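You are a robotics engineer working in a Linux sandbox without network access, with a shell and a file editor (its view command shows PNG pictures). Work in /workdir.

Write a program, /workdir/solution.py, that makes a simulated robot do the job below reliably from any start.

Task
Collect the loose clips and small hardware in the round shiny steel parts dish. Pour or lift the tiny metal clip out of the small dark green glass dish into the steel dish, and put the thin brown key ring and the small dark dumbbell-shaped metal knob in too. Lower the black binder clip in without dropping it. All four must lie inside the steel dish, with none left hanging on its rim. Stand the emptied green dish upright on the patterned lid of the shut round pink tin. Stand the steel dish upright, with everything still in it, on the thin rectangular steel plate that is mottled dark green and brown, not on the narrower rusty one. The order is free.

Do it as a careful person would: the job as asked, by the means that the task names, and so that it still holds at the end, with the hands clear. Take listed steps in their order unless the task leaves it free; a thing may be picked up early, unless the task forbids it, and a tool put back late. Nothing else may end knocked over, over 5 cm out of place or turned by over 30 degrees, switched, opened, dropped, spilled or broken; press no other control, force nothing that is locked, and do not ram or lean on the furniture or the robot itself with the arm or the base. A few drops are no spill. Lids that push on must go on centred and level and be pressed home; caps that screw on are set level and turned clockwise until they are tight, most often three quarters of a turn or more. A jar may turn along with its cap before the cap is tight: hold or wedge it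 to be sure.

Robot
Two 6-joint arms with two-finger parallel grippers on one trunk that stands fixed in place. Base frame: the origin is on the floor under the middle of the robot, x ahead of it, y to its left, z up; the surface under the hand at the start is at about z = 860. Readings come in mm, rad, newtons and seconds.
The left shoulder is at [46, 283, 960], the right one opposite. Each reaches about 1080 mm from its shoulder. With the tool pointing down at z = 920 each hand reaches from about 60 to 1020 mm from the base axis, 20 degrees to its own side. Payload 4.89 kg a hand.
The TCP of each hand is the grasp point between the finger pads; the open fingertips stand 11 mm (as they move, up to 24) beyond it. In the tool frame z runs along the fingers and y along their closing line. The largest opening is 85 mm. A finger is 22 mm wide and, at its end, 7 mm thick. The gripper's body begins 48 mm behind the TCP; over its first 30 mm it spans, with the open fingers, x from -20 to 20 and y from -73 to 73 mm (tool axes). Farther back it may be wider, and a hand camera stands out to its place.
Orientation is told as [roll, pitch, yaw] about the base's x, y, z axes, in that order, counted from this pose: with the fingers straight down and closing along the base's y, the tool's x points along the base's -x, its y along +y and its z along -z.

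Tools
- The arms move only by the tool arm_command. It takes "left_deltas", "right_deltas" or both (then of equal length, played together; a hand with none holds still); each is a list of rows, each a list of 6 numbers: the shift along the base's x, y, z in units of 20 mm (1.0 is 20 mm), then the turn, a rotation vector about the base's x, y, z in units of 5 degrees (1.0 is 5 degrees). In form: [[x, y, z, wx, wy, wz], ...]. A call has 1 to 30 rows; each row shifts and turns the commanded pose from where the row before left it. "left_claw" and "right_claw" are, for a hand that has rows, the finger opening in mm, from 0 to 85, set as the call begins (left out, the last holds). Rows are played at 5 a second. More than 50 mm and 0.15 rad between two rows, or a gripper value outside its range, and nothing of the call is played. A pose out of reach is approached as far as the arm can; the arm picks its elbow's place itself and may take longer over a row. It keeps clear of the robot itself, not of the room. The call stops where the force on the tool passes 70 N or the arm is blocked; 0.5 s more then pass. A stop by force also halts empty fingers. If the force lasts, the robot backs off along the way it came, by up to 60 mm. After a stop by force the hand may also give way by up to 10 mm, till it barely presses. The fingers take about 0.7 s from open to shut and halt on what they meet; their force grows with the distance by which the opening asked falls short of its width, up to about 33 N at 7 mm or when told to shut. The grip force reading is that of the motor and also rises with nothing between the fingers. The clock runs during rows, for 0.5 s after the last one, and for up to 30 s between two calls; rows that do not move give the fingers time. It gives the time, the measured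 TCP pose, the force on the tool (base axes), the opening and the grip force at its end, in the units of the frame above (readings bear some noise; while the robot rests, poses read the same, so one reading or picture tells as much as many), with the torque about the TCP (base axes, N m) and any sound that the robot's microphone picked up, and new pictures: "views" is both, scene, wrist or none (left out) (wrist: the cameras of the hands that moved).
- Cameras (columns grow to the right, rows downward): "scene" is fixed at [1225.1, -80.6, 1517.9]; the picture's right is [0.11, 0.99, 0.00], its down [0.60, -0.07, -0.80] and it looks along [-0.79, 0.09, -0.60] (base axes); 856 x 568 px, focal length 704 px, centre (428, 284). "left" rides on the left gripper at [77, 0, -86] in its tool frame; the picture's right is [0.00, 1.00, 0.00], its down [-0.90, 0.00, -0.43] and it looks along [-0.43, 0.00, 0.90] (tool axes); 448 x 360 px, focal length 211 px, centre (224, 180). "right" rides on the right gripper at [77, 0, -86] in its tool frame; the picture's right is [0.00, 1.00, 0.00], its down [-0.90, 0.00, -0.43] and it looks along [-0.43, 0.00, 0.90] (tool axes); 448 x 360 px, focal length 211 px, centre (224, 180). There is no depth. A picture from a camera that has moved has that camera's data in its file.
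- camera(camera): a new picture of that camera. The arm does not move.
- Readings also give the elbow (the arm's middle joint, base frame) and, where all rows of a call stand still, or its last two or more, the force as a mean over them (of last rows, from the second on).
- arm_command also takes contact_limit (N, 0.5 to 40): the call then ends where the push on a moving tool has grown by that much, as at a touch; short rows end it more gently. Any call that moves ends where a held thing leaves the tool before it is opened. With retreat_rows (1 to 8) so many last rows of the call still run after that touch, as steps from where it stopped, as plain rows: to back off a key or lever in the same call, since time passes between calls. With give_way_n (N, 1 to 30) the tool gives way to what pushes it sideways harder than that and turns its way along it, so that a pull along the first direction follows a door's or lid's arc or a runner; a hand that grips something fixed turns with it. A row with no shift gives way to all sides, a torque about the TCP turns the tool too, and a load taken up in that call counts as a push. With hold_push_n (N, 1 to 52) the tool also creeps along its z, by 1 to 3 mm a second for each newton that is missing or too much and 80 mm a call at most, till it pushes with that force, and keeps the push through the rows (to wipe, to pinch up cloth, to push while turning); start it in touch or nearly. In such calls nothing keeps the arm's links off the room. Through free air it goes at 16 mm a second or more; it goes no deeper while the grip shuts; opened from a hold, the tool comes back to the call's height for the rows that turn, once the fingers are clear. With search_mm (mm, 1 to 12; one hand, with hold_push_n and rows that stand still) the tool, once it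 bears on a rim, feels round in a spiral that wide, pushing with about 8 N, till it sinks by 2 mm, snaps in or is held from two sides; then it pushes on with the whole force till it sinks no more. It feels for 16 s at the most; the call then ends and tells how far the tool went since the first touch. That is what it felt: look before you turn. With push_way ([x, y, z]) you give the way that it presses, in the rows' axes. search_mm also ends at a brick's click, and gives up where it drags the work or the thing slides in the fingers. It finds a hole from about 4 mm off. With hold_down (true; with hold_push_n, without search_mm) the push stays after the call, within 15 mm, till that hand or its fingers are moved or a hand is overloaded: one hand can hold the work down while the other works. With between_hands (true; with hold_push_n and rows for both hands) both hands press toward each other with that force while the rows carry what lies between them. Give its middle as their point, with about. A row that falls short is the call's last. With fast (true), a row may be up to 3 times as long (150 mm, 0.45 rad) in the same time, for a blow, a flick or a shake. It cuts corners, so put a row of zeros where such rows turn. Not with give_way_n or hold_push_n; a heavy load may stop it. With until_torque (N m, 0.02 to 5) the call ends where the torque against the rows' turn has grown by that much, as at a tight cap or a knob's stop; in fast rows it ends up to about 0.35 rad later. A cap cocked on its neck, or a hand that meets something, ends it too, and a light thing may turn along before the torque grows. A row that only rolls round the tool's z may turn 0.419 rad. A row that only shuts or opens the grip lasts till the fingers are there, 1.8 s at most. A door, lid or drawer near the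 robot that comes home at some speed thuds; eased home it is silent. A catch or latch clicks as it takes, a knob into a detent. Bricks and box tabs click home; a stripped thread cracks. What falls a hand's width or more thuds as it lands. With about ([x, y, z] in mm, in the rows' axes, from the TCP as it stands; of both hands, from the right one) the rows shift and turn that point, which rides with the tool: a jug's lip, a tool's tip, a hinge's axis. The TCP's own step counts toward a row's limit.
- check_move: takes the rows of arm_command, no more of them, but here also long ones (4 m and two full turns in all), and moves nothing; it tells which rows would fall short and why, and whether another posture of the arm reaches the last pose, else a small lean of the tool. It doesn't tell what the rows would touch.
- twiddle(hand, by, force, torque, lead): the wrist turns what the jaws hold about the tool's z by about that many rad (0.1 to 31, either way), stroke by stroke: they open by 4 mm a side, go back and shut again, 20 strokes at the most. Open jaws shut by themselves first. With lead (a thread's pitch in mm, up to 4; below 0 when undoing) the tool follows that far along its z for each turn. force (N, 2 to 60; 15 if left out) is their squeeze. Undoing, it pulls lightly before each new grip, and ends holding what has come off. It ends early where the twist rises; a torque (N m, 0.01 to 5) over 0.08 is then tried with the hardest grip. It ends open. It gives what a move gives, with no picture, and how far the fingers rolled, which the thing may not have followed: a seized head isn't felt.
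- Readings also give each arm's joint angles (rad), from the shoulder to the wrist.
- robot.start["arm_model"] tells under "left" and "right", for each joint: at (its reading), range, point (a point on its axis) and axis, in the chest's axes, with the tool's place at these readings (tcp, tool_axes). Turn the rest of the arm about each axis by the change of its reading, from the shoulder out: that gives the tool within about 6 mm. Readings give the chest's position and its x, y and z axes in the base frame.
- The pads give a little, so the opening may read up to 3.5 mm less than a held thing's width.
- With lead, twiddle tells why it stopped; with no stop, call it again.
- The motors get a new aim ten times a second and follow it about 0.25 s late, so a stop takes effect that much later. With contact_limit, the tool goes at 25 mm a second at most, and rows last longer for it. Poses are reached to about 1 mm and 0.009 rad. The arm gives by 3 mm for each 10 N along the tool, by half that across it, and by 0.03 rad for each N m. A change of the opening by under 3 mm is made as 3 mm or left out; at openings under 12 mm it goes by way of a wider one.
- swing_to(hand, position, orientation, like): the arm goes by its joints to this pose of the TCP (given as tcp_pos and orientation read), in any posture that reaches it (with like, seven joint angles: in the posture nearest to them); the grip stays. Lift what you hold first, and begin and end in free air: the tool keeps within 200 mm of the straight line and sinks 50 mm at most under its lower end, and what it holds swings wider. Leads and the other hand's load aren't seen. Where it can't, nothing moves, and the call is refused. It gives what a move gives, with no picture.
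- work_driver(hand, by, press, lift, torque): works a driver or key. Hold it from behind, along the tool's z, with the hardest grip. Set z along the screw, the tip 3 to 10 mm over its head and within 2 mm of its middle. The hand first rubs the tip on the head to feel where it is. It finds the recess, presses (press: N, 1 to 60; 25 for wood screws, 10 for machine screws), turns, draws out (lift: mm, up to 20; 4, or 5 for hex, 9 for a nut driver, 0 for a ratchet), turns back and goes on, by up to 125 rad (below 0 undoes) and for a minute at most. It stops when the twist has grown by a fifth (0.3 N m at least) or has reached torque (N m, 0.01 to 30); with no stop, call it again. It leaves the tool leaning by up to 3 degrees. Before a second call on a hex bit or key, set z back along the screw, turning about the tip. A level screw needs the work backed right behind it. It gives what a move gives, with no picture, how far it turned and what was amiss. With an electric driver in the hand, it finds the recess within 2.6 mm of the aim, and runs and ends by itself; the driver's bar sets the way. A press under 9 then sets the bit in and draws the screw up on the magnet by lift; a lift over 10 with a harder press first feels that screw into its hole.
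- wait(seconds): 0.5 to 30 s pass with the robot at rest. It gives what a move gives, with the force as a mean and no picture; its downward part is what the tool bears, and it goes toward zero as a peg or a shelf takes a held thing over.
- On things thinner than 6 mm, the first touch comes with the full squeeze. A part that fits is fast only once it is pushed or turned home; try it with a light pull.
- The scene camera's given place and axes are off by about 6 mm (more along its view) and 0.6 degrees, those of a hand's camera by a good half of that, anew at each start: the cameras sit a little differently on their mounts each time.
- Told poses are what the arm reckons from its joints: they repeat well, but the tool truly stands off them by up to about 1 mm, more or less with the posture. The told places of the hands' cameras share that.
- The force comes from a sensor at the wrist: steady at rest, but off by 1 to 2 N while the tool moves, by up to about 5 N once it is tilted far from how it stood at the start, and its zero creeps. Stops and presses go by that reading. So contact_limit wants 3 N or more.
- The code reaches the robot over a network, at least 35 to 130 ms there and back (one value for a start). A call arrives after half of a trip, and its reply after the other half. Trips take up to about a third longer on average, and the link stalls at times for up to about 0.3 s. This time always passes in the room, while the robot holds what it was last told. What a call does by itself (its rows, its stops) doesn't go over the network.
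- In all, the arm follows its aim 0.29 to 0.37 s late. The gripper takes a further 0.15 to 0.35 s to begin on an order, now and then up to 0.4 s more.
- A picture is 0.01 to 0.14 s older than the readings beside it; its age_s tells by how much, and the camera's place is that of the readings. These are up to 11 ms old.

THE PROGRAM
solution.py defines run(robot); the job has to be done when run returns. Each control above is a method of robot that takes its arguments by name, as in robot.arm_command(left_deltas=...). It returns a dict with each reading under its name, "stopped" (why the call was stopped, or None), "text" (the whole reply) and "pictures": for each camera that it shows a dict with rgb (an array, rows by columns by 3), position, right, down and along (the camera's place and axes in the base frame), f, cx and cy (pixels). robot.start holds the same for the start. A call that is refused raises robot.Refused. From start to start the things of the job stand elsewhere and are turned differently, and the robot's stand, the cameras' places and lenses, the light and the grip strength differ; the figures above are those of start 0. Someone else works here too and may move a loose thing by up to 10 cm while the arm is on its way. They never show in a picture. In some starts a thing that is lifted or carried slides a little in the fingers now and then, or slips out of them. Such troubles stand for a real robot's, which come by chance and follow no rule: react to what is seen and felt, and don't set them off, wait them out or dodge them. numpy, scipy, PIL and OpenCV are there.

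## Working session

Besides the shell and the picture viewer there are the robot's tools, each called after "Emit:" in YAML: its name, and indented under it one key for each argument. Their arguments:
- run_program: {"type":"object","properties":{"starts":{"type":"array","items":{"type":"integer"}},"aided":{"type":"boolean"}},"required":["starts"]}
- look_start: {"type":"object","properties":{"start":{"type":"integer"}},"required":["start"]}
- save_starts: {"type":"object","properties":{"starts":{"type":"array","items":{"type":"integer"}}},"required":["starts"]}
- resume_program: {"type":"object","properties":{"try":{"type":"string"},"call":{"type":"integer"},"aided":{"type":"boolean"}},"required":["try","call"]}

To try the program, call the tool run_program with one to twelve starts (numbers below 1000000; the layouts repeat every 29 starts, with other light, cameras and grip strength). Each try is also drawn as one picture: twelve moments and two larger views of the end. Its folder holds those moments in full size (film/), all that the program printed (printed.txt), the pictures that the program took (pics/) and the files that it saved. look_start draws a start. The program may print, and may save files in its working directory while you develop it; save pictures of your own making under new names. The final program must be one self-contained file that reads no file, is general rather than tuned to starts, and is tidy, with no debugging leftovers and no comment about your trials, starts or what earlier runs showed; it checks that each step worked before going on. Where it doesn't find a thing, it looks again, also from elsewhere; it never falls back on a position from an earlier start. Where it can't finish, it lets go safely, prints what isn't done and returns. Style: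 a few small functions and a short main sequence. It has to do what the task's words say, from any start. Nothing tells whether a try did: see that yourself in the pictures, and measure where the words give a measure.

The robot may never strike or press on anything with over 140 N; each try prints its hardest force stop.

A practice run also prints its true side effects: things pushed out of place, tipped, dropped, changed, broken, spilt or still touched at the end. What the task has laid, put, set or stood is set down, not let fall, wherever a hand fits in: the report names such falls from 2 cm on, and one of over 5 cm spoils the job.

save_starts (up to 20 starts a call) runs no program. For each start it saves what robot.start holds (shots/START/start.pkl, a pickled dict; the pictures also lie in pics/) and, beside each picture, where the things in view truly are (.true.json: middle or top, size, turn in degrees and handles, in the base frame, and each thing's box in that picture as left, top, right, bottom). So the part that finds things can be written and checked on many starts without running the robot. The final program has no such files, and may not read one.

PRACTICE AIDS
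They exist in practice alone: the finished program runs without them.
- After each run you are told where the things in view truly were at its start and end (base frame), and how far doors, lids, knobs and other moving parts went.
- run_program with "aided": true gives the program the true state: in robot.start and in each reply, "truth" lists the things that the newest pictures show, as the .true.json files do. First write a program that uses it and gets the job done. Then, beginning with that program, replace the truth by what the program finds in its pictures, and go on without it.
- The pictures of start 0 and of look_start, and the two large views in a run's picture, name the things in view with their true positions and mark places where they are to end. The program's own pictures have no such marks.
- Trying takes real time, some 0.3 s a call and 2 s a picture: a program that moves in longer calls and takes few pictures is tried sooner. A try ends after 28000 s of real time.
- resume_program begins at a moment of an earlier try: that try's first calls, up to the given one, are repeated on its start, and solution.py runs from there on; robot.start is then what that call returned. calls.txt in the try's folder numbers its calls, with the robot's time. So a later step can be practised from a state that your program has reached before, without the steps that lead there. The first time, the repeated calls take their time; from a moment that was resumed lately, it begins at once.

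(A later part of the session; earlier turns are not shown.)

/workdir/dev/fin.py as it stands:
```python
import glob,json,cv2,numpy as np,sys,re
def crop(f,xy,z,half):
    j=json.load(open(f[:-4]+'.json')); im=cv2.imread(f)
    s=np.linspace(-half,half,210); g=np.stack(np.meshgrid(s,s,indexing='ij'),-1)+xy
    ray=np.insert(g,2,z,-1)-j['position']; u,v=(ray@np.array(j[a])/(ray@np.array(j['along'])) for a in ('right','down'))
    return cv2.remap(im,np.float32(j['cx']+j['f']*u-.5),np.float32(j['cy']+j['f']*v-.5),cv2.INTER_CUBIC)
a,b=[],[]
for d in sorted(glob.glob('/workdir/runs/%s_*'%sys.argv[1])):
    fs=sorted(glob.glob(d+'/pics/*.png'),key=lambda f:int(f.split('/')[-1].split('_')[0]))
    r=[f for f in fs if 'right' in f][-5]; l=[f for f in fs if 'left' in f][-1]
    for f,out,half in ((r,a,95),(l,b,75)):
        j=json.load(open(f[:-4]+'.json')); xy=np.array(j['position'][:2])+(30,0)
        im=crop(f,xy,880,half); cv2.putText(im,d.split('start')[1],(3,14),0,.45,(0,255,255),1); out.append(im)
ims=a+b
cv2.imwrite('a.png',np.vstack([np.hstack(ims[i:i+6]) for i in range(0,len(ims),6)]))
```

View /workdir/dev/a.png

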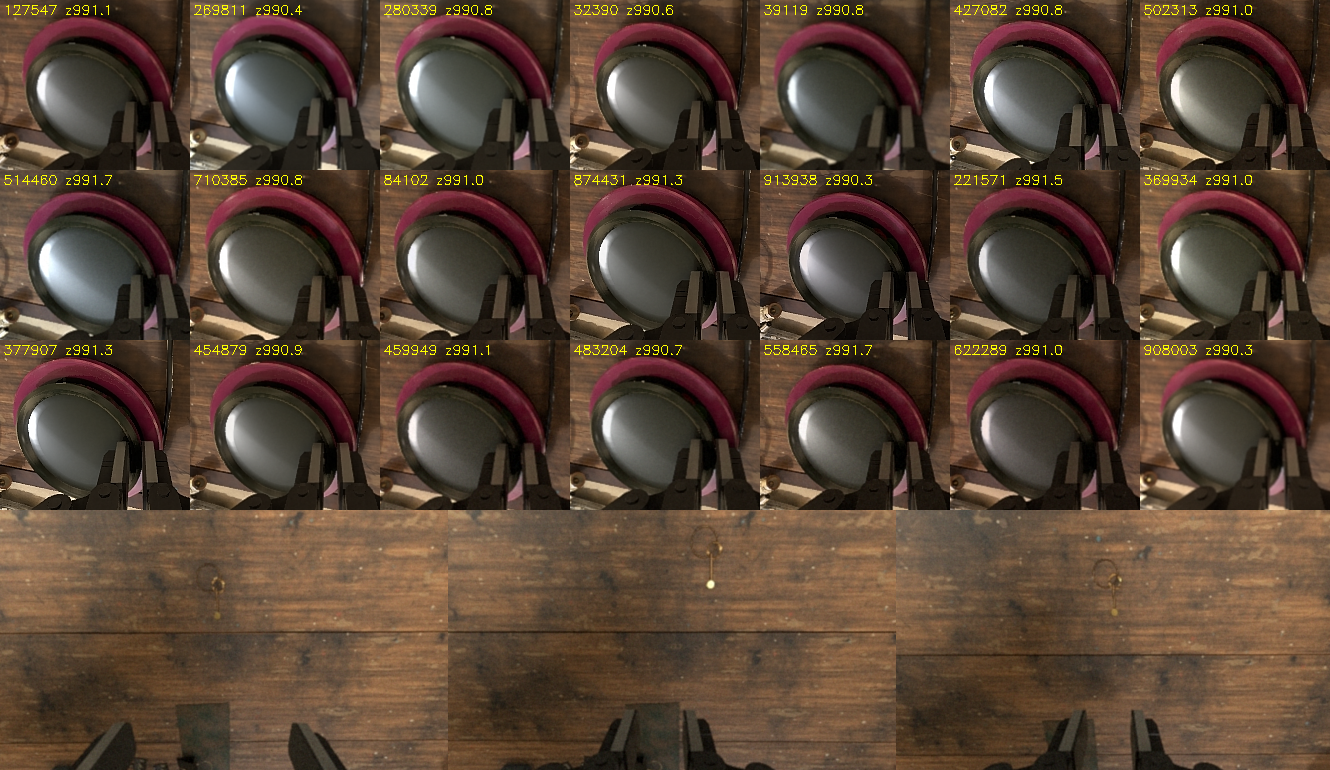

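Emit:
run_program:
  starts: [279372,954348,7528,534952,56801,947769,331085,366350]

```text
start 279372: the program ran to its end; ended at 373 s after 195 calls; force stops 0; side effects: none; picture: runs/022_start279372/film.png
truly, at the start (base frame, mm): binder clip middle [723.0, -233.0, 871.0], turned 103.0 degrees; steel parts dish middle [377.0, 85.0, 881.0], turned -4.0 degrees; metal clip middle [550.0, 250.0, 868.0], turned 90.0 degrees; key ring middle [469.0, -243.0, 864.0], turned -119.0 degrees; metal knob middle [716.0, 201.0, 871.0], turned 90.0 degrees; dark green dish middle [550.0, 250.0, 866.0], turned 90.0 degrees; tin lid middle [682.0, 373.0, 876.0], turned 90.0 degrees; green steel plate middle [711.0, -268.0, 861.0], turned 91.0 degrees; clip jaw middle [547.0, 247.0, 872.0], turned to -0.0 degrees (shut 0.0, open 25.0); round tin middle [682.0, 373.0, 869.0], turned 90.0 degrees; scale pan middle [695.0, 75.0, 972.0], slid to 0.0 (shut 0.0, open 20.0); round steel block middle [692.0, 151.0, 877.0], turned 90.0 degrees; black power test lead middle [629.0, 532.0, 883.0]; wrapped cable hank middle [779.0, 275.0, 882.0], turned 90.0 degrees; spring scale middle [716.0, 73.0, 904.0], turned 84.0 degrees; clip handle middle [735.0, -231.0, 873.0], turned to -0.0 degrees (shut 0.0, open 32.0)
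truly, at the end (base frame, mm): binder clip middle [717.0, -238.0, 885.0], turned 4.0 degrees; steel parts dish middle [706.0, -268.0, 883.0], turned 0.0 degrees; metal clip middle [705.0, -296.0, 879.0], turned 52.0 degrees; key ring middle [675.0, -273.0, 880.0], turned 97.0 degrees; metal knob middle [728.0, -289.0, 887.0], turned 94.0 degrees; dark green dish middle [682.0, 373.0, 885.0], turned 90.0 degrees; tin lid middle [682.0, 373.0, 876.0], turned 90.0 degrees; green steel plate middle [711.0, -268.0, 861.0], turned 91.0 degrees; black power test lead middle [629.0, 532.0, 883.0]; red test plug middle [605.0, 695.0, 963.0], turned 90.0 degrees; figure-eight plug middle [650.0, -550.0, 897.0], turned 90.0 degrees; hinge leaf middle [638.0, -438.0, 862.0], turned 76.0 degrees; hinge leaf middle [651.0, -474.0, 862.0], turned 110.0 degrees; hinge leaf middle [650.0, -402.0, 862.0], turned 98.0 degrees; supply switch middle [669.0, 666.0, 908.0], turned to -12.0 degrees (shut -12.0, open 12.0); round tin middle [682.0, 373.0, 869.0], turned 90.0 degrees
truly, parts that move: clip jaw turns from 0 (shut) to 25 (open) degrees: -0 at the start, -0 to -0 on the way, -0 at the end; scale pan slides from 0 (shut) to 20 (open) mm: 0 at the start, 0 to 0 on the way, 0 at the end; clip handle turns from 0 (shut) to 32 (open) degrees: -0 at the start, -0 to 0.1 on the way, -0 at the end; supply switch turns from -12 (shut) to 12 (open) degrees: -12 at the start, -12 to -12 on the way, -12 at the end; home key slides from 0 (shut) to 1 (open) mm: -0 at the start, -0 to -0 on the way, -0 at the end; preset store key slides from 0 (shut) to 1 (open) mm: -0 at the start, -0 to -0 on the way, -0 at the end; blue up key slides from 0 (shut) to 1 (open) mm: -0 at the start, -0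 to -0 on the way, -0 at the end
All done.

start 954348: the program ran to its end; ended at 383 s after 193 calls; force stops 0; side effects: none; picture: runs/022_start954348/film.png
truly, at the start (base frame, mm): binder clip middle [590.0, -286.0, 871.0], turned -49.0 degrees; steel parts dish middle [353.0, -55.0, 881.0], turned 49.0 degrees; metal clip middle [550.0, 150.0, 868.0], turned 90.0 degrees; key ring middle [494.0, -441.0, 864.0], turned 24.0 degrees; metal knob middle [716.0, 101.0, 871.0], turned 90.0 degrees; dark green dish middle [550.0, 150.0, 866.0], turned 90.0 degrees; tin lid middle [682.0, 273.0, 876.0], turned 90.0 degrees; green steel plate middle [584.0, -250.0, 861.0], turned -60.0 degrees; clip jaw middle [547.0, 147.0, 872.0], turned to -0.0 degrees (shut 0.0, open 25.0); clip handle middle [581.0, -294.0, 873.0], turned to -0.0 degrees (shut 0.0, open 32.0); hinge leaf middle [650.0, -502.0, 862.0], turned 98.0 degrees; scale pan middle [695.0, -25.0, 972.0], slid to 0.0 (shut 0.0, open 20.0); round tin middle [682.0, 273.0, 869.0], turned 90.0 degrees; round steel block middle [692.0, 52.0, 877.0], turned 90.0 degrees; hinge leaf middle [638.0, -538.0, 862.0], turned 76.0 degrees; black power lead middle [843.0, -346.0, 864.0]
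truly, at the end (base frame, mm): binder clip middle [593.0, -222.0, 885.0], turned 3.0 degrees; steel parts dish middle [582.0, -248.0, 883.0], turned 51.0 degrees; metal clip middle [579.0, -275.0, 879.0], turned 51.0 degrees; key ring middle [551.0, -254.0, 880.0], turned 95.0 degrees; metal knob middle [606.0, -272.0, 887.0], turned 91.0 degrees; dark green dish middle [682.0, 273.0, 885.0], turned 91.0 degrees; tin lid middle [682.0, 273.0, 876.0], turned 90.0 degrees; green steel plate middle [584.0, -250.0, 861.0], turned -60.0 degrees; black power test lead middle [629.0, 432.0, 883.0]; clip jaw middle [574.0, -276.0, 883.0], turned to -0.0 degrees (shut 0.0, open 25.0); hinge leaf middle [638.0, -538.0, 862.0], turned 76.0 degrees; hinge leaf middle [650.0, -502.0, 862.0], turned 98.0 degrees; hinge leaf middle [651.0, -573.0, 862.0], turned 110.0 degrees; clip handle middle [593.0, -234.0, 887.0], turned to -0.0 degrees (shut 0.0, open 32.0)
truly, parts that move: clip jaw turns from 0 (shut) to 25 (open) degrees: -0 at the start, -0 to -0 on the way, -0 at the end; clip handle turns from 0 (shut) to 32 (open) degrees: -0 at the start, -0 to -0 on the way, -0 at the end; scale pan slides from 0 (shut) to 20 (open) mm: 0 at the start, 0 to 0 on the way, 0 at the end; supply switch turns from -12 (shut) to 12 (open) degrees: -12 at the start, -12 to -12 on the way, -12 at the end; preset store key slides from 0 (shut) to 1 (open) mm: -0 at the start, -0 to -0 on the way, -0 at the end; home key slides from 0 (shut) to 1 (open) mm: -0 at the start, -0 to -0 on the way, -0 at the end
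All done.

start 7528: the program ran to its end; ended at 375 s after 193 calls; force stops 0; side effects: none; picture: runs/022_start7528/film.png
truly, at the start (base frame, mm): binder clip middle [570.0, -404.0, 871.0], turned -41.0 degrees; steel parts dish middle [477.0, -13.0, 881.0], turned 78.0 degrees; metal clip middle [600.0, 200.0, 868.0], turned 90.0 degrees; key ring middle [360.0, -211.0, 864.0], turned 116.0 degrees; metal knob middle [766.0, 151.0, 871.0], turned 90.0 degrees; dark green dish middle [600.0, 200.0, 866.0], turned 90.0 degrees; tin lid middle [732.0, 323.0, 876.0], turned 90.0 degrees; green steel plate middle [559.0, -369.0, 861.0], turned -52.0 degrees; clip jaw middle [597.0, 197.0, 872.0], turned to -0.0 degrees (shut 0.0, open 25.0); scale pan middle [745.0, 25.0, 972.0], slid to 0.0 (shut 0.0, open 20.0); clip handle middle [562.0, -413.0, 873.0], turned to -0.0 degrees (shut 0.0, open 32.0); round tin middle [732.0, 323.0, 869.0], turned 90.0 degrees; round steel block middle [742.0, 101.0, 877.0], turned 90.0 degrees; black power test lead middle [679.0, 482.0, 883.0]; spring scale middle [766.0, 23.0, 904.0], turned 84.0 degrees; hinge leaf middle [700.0, -452.0, 862.0], turned 98.0 degrees
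truly, at the end (base frame, mm): binder clip middle [574.0, -342.0, 885.0], turned 0.0 degrees; steel parts dish middle [560.0, -368.0, 883.0], turned 78.0 degrees; metal clip middle [557.0, -397.0, 879.0], turned 48.0 degrees; key ring middle [530.0, -372.0, 880.0], turned 92.0 degrees; metal knob middle [585.0, -392.0, 887.0], turned 88.0 degrees; dark green dish middle [732.0, 324.0, 885.0], turned 90.0 degrees; tin lid middle [732.0, 323.0, 876.0], turned 90.0 degrees; green steel plate middle [559.0, -369.0, 861.0], turned -52.0 degrees; clip jaw middle [553.0, -397.0, 883.0], turned to -0.0 degrees (shut 0.0, open 25.0); clip handle middle [574.0, -354.0, 887.0], turned to -0.0 degrees (shut 0.0, open 32.0); black power test lead middle [679.0, 482.0, 883.0]; hinge leaf middle [688.0, -488.0, 862.0], turned 76.0 degrees; figure-eight plug middle [700.0, -600.0, 897.0], turned 90.0 degrees; hinge leaf middle [700.0, -452.0, 862.0], turned 98.0 degrees; hinge leaf middle [701.0, -524.0, 862.0], turned 110.0 degrees; 12 volt supply middle [685.0, 684.0, 905.0], turned 0.0 degrees
truly, parts that move: clip jaw turns from 0 (shut) to 25 (open) degrees: -0 at the start, -0 to -0 on the way, -0 at the end; scale pan slides from 0 (shut) to 20 (open) mm: 0 at the start, 0 to 0 on the way, 0 at the end; clip handle turns from 0 (shut) to 32 (open) degrees: -0 at the start, -0 to -0 on the way, -0 at the end; supply switch turns from -12 (shut) to 12 (open) degrees: -12 at the start, -12 to -12 on the way, -12 at the end; home key slides from 0 (shut) to 1 (open) mm: -0 at the start, -0 to -0 on the way, -0 at the end; preset store key slides from 0 (shut) to 1 (open) mm: -0 at the start, -0 to -0 on the way, -0 at the end
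All done.

start 534952: the program ran to its end; ended at 375 s after 193 calls; force stops 0; side effects: none; picture: runs/022_start534952/film.png
truly, at the start (base frame, mm): binder clip middle [630.0, -172.0, 871.0], turned 87.0 degrees; steel parts dish middle [358.0, -43.0, 881.0], turned 35.0 degrees; metal clip middle [550.0, 200.0, 868.0], turned 90.0 degrees; key ring middle [460.0, -233.0, 864.0], turned -170.0 degrees; metal knob middle [716.0, 151.0, 871.0], turned 90.0 degrees; dark green dish middle [550.0, 200.0, 866.0], turned 90.0 degrees; tin lid middle [682.0, 323.0, 876.0], turned 90.0 degrees; green steel plate middle [609.0, -202.0, 861.0], turned 75.0 degrees; scale pan middle [695.0, 25.0, 972.0], slid to 0.0 (shut 0.0, open 20.0); clip jaw middle [547.0, 197.0, 872.0], turned to -0.0 degrees (shut 0.0, open 25.0); round steel block middle [692.0, 101.0, 877.0], turned 90.0 degrees; clip handle middle [642.0, -173.0, 873.0], turned to -0.0 degrees (shut 0.0, open 32.0); round tin middle [682.0, 323.0, 869.0], turned 90.0 degrees; spring scale middle [716.0, 23.0, 904.0], turned 84.0 degrees; wrapped cable hank middle [779.0, 225.0, 882.0], turned 90.0 degrees; long bolt middle [711.0, -87.0, 868.0], turned 90.0 degrees
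truly, at the end (base frame, mm): binder clip middle [620.0, -175.0, 885.0], turned -1.0 degrees; steel parts dish middle [607.0, -201.0, 883.0], turned 35.0 degrees; metal clip middle [602.0, -228.0, 879.0], turned 48.0 degrees; key ring middle [575.0, -205.0, 880.0], turned 94.0 degrees; metal knob middle [628.0, -227.0, 887.0], turned 88.0 degrees; dark green dish middle [683.0, 323.0, 885.0], turned 91.0 degrees; tin lid middle [682.0, 323.0, 876.0], turned 90.0 degrees; green steel plate middle [609.0, -202.0, 861.0], turned 76.0 degrees; red test plug middle [605.0, 645.0, 963.0], turned 90.0 degrees; black power test lead middle [629.0, 482.0, 883.0]; hinge leaf middle [638.0, -488.0, 862.0], turned 76.0 degrees; hinge leaf middle [650.0, -452.0, 862.0], turned 98.0 degrees; hinge leaf middle [651.0, -524.0, 862.0], turned 110.0 degrees; supply switch middle [669.0, 616.0, 908.0], turned to -12.0 degrees (shut -12.0, open 12.0); 12 volt supply middle [635.0, 684.0, 905.0], turned 0.0 degrees; clip jaw middle [598.0, -228.0, 883.0], turned to -0.0 degrees (shut 0.0, open 25.0)
truly, parts that move: scale pan slides from 0 (shut) to 20 (open) mm: 0 at the start, 0 to 0 on the way, 0 at the end; clip jaw turns from 0 (shut) to 25 (open) degrees: -0 at the start, -0 to -0 on the way, -0 at the end; clip handle turns from 0 (shut) to 32 (open) degrees: -0 at the start, -0 to -0 on the way, -0 at the end; supply switch turns from -12 (shut) to 12 (open) degrees: -12 at the start, -12 to -12 on the way, -12 at the end; home key slides from 0 (shut) to 1 (open) mm: -0 at the start, -0 to -0 on the way, -0 at the end; left key slides from 0 (shut) to 1 (open) mm: -0 at the start, -0 to -0 on the way, -0 at the end; preset store key slides from 0 (shut) to 1 (open) mm: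 -0 at the start, -0 to -0 on the way, -0 at the end; blue up key slides from 0 (shut) to 1 (open) mm: -0 at the start, -0 to -0 on the way, -0 at the end
All done.

start 56801: the program ran to its end; ended at 369 s after 193 calls; force stops 0; side effects: none; picture: runs/022_start56801/film.png
truly, at the start (base frame, mm): binder clip middle [644.0, -354.0, 871.0], turned -68.0 degrees; steel parts dish middle [423.0, -18.0, 881.0], turned 101.0 degrees; metal clip middle [550.0, 150.0, 868.0], turned 90.0 degrees; key ring middle [427.0, -204.0, 864.0], turned -161.0 degrees; metal knob middle [716.0, 101.0, 871.0], turned 90.0 degrees; dark green dish middle [550.0, 150.0, 866.0], turned 90.0 degrees; tin lid middle [682.0, 273.0, 876.0], turned 90.0 degrees; green steel plate middle [651.0, -318.0, 861.0], turned -80.0 degrees; clip jaw middle [547.0, 147.0, 872.0], turned to -0.0 degrees (shut 0.0, open 25.0); clip handle middle [633.0, -358.0, 873.0], turned to -0.0 degrees (shut 0.0, open 32.0); scale pan middle [695.0, -25.0, 972.0], slid to 0.0 (shut 0.0, open 20.0); round tin middle [682.0, 273.0, 869.0], turned 90.0 degrees; long bolt middle [711.0, -137.0, 868.0], turned 90.0 degrees; black power test lead middle [629.0, 432.0, 883.0]; thin white lead middle [777.0, -156.0, 868.0]; thin white lead middle [780.0, -155.0, 868.0]
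truly, at the end (base frame, mm): binder clip middle [661.0, -292.0, 885.0], turned 1.0 degrees; steel parts dish middle [649.0, -318.0, 883.0], turned 103.0 degrees; metal clip middle [644.0, -347.0, 879.0], turned 50.0 degrees; key ring middle [619.0, -322.0, 880.0], turned 96.0 degrees; metal knob middle [672.0, -342.0, 887.0], turned 90.0 degrees; dark green dish middle [682.0, 274.0, 885.0], turned 90.0 degrees; tin lid middle [682.0, 273.0, 876.0], turned 90.0 degrees; green steel plate middle [651.0, -318.0, 861.0], turned -80.0 degrees; black power test lead middle [629.0, 432.0, 883.0]; hinge leaf middle [638.0, -538.0, 862.0], turned 76.0 degrees; 12 volt supply middle [635.0, 634.0, 905.0], turned 0.0 degrees; supply switch middle [669.0, 566.0, 908.0], turned to -12.0 degrees (shut -12.0, open 12.0); hinge leaf middle [650.0, -502.0, 862.0], turned 98.0 degrees; clip jaw middle [640.0, -347.0, 883.0], turned to -0.0 degrees (shut 0.0, open 25.0); hinge leaf middle [651.0, -574.0, 862.0], turned 110.0 degrees; figure-eight plug middle [650.0, -650.0, 897.0], turned 90.0 degrees
truly, parts that move: clip jaw turns from 0 (shut) to 25 (open) degrees: -0 at the start, -0 to -0 on the way, -0 at the end; clip handle turns from 0 (shut) to 32 (open) degrees: -0 at the start, -0 to -0 on the way, -0 at the end; scale pan slides from 0 (shut) to 20 (open) mm: 0 at the start, 0 to 0 on the way, 0 at the end; supply switch turns from -12 (shut) to 12 (open) degrees: -12 at the start, -12 to -12 on the way, -12 at the end; home key slides from 0 (shut) to 1 (open) mm: -0 at the start, -0 to -0 on the way, -0 at the end
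All done.

start 947769: the program ran to its end; ended at 362 s after 196 calls; force stops 0; side effects: none; picture: runs/022_start947769/film.png
truly, at the start (base frame, mm): binder clip middle [618.0, -272.0, 871.0], turned -30.0 degrees; steel parts dish middle [492.0, -10.0, 881.0], turned 161.0 degrees; metal clip middle [600.0, 200.0, 868.0], turned 90.0 degrees; key ring middle [410.0, -167.0, 864.0], turned 119.0 degrees; metal knob middle [766.0, 151.0, 871.0], turned 90.0 degrees; dark green dish middle [600.0, 200.0, 866.0], turned 90.0 degrees; tin lid middle [732.0, 323.0, 876.0], turned 90.0 degrees; green steel plate middle [601.0, -239.0, 861.0], turned -41.0 degrees; clip jaw middle [597.0, 197.0, 872.0], turned to -0.0 degrees (shut 0.0, open 25.0); round tin middle [732.0, 323.0, 869.0], turned 90.0 degrees; scale pan middle [745.0, 25.0, 972.0], slid to 0.0 (shut 0.0, open 20.0); round steel block middle [742.0, 101.0, 877.0], turned 90.0 degrees; clip handle middle [612.0, -282.0, 873.0], turned to -0.0 degrees (shut 0.0, open 32.0); black power test lead middle [679.0, 482.0, 883.0]; spring scale middle [766.0, 23.0, 904.0], turned 84.0 degrees; wrapped cable hank middle [829.0, 225.0, 882.0], turned 90.0 degrees
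truly, at the end (base frame, mm): binder clip middle [618.0, -209.0, 885.0], turned -2.0 degrees; steel parts dish middle [603.0, -237.0, 883.0], turned 163.0 degrees; metal clip middle [596.0, -264.0, 879.0], turned 45.0 degrees; key ring middle [572.0, -241.0, 880.0], turned 90.0 degrees; metal knob middle [623.0, -264.0, 887.0], turned 86.0 degrees; dark green dish middle [732.0, 323.0, 885.0], turned 91.0 degrees; tin lid middle [732.0, 323.0, 876.0], turned 90.0 degrees; green steel plate middle [601.0, -239.0, 861.0], turned -41.0 degrees; clip jaw middle [592.0, -264.0, 883.0], turned to -0.0 degrees (shut 0.0, open 25.0); black power test lead middle [679.0, 482.0, 883.0]; hinge leaf middle [688.0, -488.0, 862.0], turned 76.0 degrees; figure-eight plug middle [700.0, -600.0, 897.0], turned 90.0 degrees; hinge leaf middle [700.0, -452.0, 862.0], turned 98.0 degrees; hinge leaf middle [701.0, -524.0, 862.0], turned 110.0 degrees; clip handle middle [617.0, -221.0, 887.0], turned to -0.0 degrees (shut 0.0, open 32.0)
truly, parts that move: clip jaw turns from 0 (shut) to 25 (open) degrees: -0 at the start, -0 to -0 on the way, -0 at the end; scale pan slides from 0 (shut) to 20 (open) mm: 0 at the start, 0 to 0 on the way, 0 at the end; clip handle turns from 0 (shut) to 32 (open) degrees: -0 at the start, -0 to -0 on the way, -0 at the end; supply switch turns from -12 (shut) to 12 (open) degrees: -12 at the start, -12 to -12 on the way, -12 at the end; up key slides from 0 (shut) to 1 (open) mm: -0 at the start, -0 to -0 on the way, -0 at the end; right key slides from 0 (shut) to 1 (open) mm: -0 at the start, -0 to -0 on the way, -0 at the end; preset store key slides from 0 (shut) to 1 (open) mm: -0 at the start, -0 to -0 on the way, -0 at the end
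All done.

start 331085: the program ran to its end; ended at 366 s after 196 calls; force stops 0; side effects: none; picture: runs/022_start331085/film.png
truly, at the start (base frame, mm): binder clip middle [533.0, -316.0, 871.0], turned -134.0 degrees; steel parts dish middle [301.0, 136.0, 881.0], turned -157.0 degrees; metal clip middle [500.0, 200.0, 868.0], turned 90.0 degrees; key ring middle [403.0, -161.0, 864.0], turned 142.0 degrees; metal knob middle [666.0, 151.0, 871.0], turned 90.0 degrees; dark green dish middle [500.0, 200.0, 866.0], turned 90.0 degrees; tin lid middle [632.0, 323.0, 876.0], turned 90.0 degrees; green steel plate middle [569.0, -307.0, 861.0], turned -145.0 degrees; scale pan middle [645.0, 25.0, 972.0], slid to 0.0 (shut 0.0, open 20.0); round tin middle [632.0, 323.0, 869.0], turned 90.0 degrees; clip jaw middle [497.0, 197.0, 872.0], turned to -0.0 degrees (shut 0.0, open 25.0); clip handle middle [525.0, -308.0, 873.0], turned to -0.0 degrees (shut 0.0, open 32.0); black power test lead middle [579.0, 482.0, 883.0]; long bolt middle [661.0, -87.0, 868.0], turned 90.0 degrees; spring scale middle [666.0, 23.0, 904.0], turned 84.0 degrees; thin white lead middle [727.0, -106.0, 868.0]
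truly, at the end (base frame, mm): binder clip middle [579.0, -286.0, 885.0], turned 1.0 degrees; steel parts dish middle [565.0, -309.0, 883.0], turned -154.0 degrees; metal clip middle [565.0, -338.0, 879.0], turned 51.0 degrees; key ring middle [534.0, -315.0, 880.0], turned 96.0 degrees; metal knob middle [589.0, -335.0, 887.0], turned 91.0 degrees; dark green dish middle [633.0, 324.0, 885.0], turned 91.0 degrees; tin lid middle [632.0, 323.0, 876.0], turned 90.0 degrees; green steel plate middle [569.0, -307.0, 861.0], turned -145.0 degrees; black power test lead middle [579.0, 482.0, 883.0]; clip jaw middle [561.0, -338.0, 883.0], turned to -0.0 degrees (shut 0.0, open 25.0); hinge leaf middle [588.0, -488.0, 862.0], turned 76.0 degrees; figure-eight plug middle [600.0, -600.0, 897.0], turned 90.0 degrees; hinge leaf middle [600.0, -452.0, 862.0], turned 98.0 degrees; hinge leaf middle [601.0, -524.0, 862.0], turned 110.0 degrees; clip handle middle [579.0, -298.0, 887.0], turned to -0.0 degrees (shut 0.0, open 32.0); mains plug middle [533.0, -790.0, 930.0], turned 90.0 degrees
truly, parts that move: scale pan slides from 0 (shut) to 20 (open) mm: 0 at the start, 0 to 0 on the way, 0 at the end; clip jaw turns from 0 (shut) to 25 (open) degrees: -0 at the start, -0 to -0 on the way, -0 at the end; clip handle turns from 0 (shut) to 32 (open) degrees: -0 at the start, -0 to -0 on the way, -0 at the end; supply switch turns from -12 (shut) to 12 (open) degrees: -12 at the start, -12 to -12 on the way, -12 at the end; up key slides from 0 (shut) to 1 (open) mm: -0 at the start, -0 to -0 on the way, -0 at the end; right key slides from 0 (shut) to 1 (open) mm: -0 at the start, -0 to -0 on the way, -0 at the end; home key slides from 0 (shut) to 1 (open) mm: -0 at the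 start, -0 to -0 on the way, -0 at the end; preset store key slides from 0 (shut) to 1 (open) mm: -0 at the start, -0 to -0 on the way, -0 at the end
All done.

start 366350: the program ran to its end; ended at 373 s after 193 calls; force stops 0; side effects: none; picture: runs/022_start366350/film.png
truly, at the start (base frame, mm): binder clip middle [668.0, -270.0, 871.0], turned -158.0 degrees; steel parts dish middle [542.0, -89.0, 881.0], turned -18.0 degrees; key ring middle [518.0, -230.0, 864.0], turned 52.0 degrees; metal knob middle [766.0, 151.0, 871.0], turned 90.0 degrees; dark green dish middle [600.0, 200.0, 866.0], turned 90.0 degrees; tin lid middle [732.0, 323.0, 876.0], turned 90.0 degrees; green steel plate middle [704.0, -276.0, 861.0], turned -169.0 degrees; clip handle middle [663.0, -259.0, 873.0], turned to -0.0 degrees (shut 0.0, open 32.0); clip jaw middle [597.0, 197.0, 872.0], turned to -0.0 degrees (shut 0.0, open 25.0); scale pan middle [745.0, 25.0, 972.0], slid to 0.0 (shut 0.0, open 20.0); round steel block middle [742.0, 101.0, 877.0], turned 90.0 degrees; spring scale middle [766.0, 23.0, 904.0], turned 84.0 degrees; hinge leaf middle [700.0, -452.0, 862.0], turned 98.0 degrees; round tin middle [732.0, 323.0, 869.0], turned 90.0 degrees; hinge leaf middle [688.0, -488.0, 862.0], turned 76.0 degrees; long bolt middle [761.0, -87.0, 868.0], turned 90.0 degrees
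truly, at the end (base frame, mm): binder clip middle [722.0, -250.0, 885.0], turned -6.0 degrees; steel parts dish middle [707.0, -276.0, 883.0], turned -22.0 degrees; metal clip middle [701.0, -305.0, 879.0], turned 45.0 degrees; key ring middle [677.0, -277.0, 880.0], turned 87.0 degrees; metal knob middle [728.0, -303.0, 887.0], turned 84.0 degrees; dark green dish middle [732.0, 325.0, 885.0], turned 90.0 degrees; tin lid middle [732.0, 323.0, 876.0], turned 90.0 degrees; green steel plate middle [704.0, -276.0, 861.0], turned -169.0 degrees; red test plug middle [655.0, 645.0, 963.0], turned 90.0 degrees; black power test lead middle [679.0, 482.0, 883.0]; hinge leaf middle [688.0, -488.0, 862.0], turned 76.0 degrees; hinge leaf middle [700.0, -452.0, 862.0], turned 98.0 degrees; hinge leaf middle [701.0, -524.0, 862.0], turned 110.0 degrees; supply switch middle [719.0, 616.0, 908.0], turned to -12.0 degrees (shut -12.0, open 12.0); 12 volt supply middle [685.0, 684.0, 905.0], turned 0.0 degrees; clip jaw middle [697.0, -305.0, 883.0], turned to -0.0 degrees (shut 0.0, open 25.0)
truly, parts that move: clip handle turns from 0 (shut) to 32 (open) degrees: -0 at the start, -0 to -0 on the way, -0 at the end; clip jaw turns from 0 (shut) to 25 (open) degrees: -0 at the start, -0 to -0 on the way, -0 at the end; scale pan slides from 0 (shut) to 20 (open) mm: 0 at the start, 0 to 0 on the way, 0 at the end; supply switch turns from -12 (shut) to 12 (open) degrees: -12 at the start, -12 to -12 on the way, -12 at the end; home key slides from 0 (shut) to 1 (open) mm: -0 at the start, -0 to -0 on the way, -0 at the end; preset store key slides from 0 (shut) to 1 (open) mm: -0 at the start, -0 to -0 on the way, -0 at the end; blue up key slides from 0 (shut) to 1 (open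) mm: -0 at the start, -0 to -0 on the way, -0 at the end
All done.
```

```bash
cd /workdir/dev; sed -i "s/^ims=a+b/ims=a+[a[0]*0]*(-len(a)%6)/" fin.py; python fin.py '02[12]'; cd ..; cmp solution.py runs/022_start366350/solution.py && echo same; grep -nE "open\(['\"]|pickle|imwrite|truth|TODO|import " solution.py; awk 'length>120' solution.py | wc -l
```

```text
same
6:from collections import namedtuple
7:from itertools import combinations
9:import cv2
10:import numpy as np
11:from scipy.optimize import least_squares
12:from scipy.spatial.transform import Rotation
0
```

View /workdir/dev/a.png

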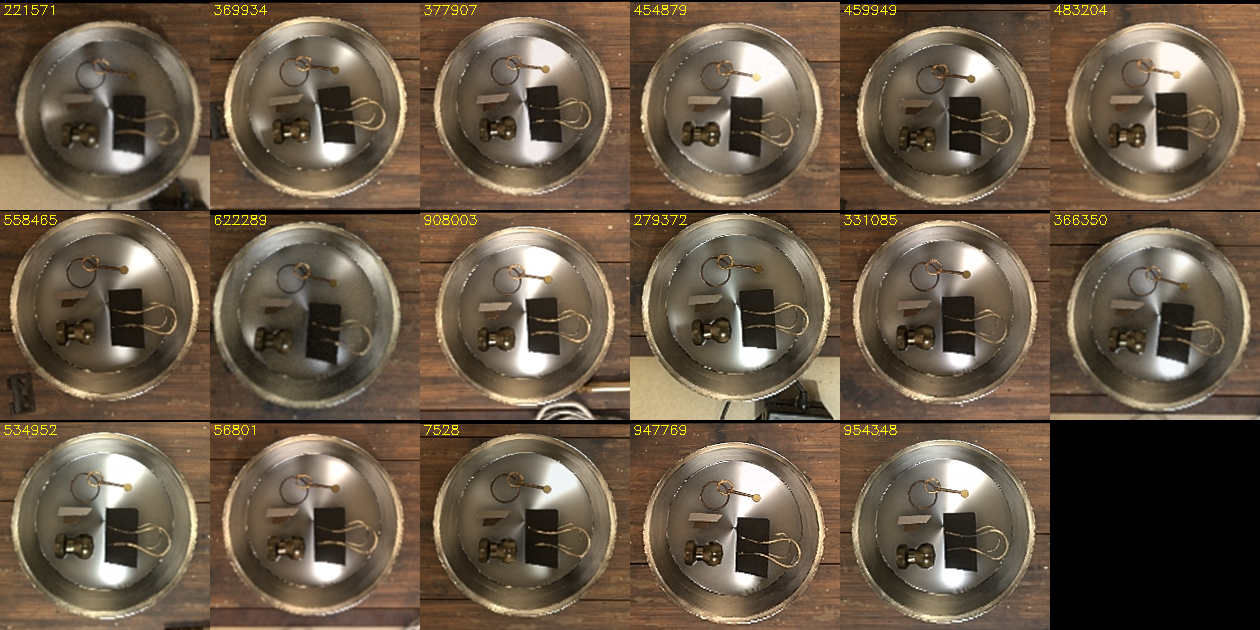

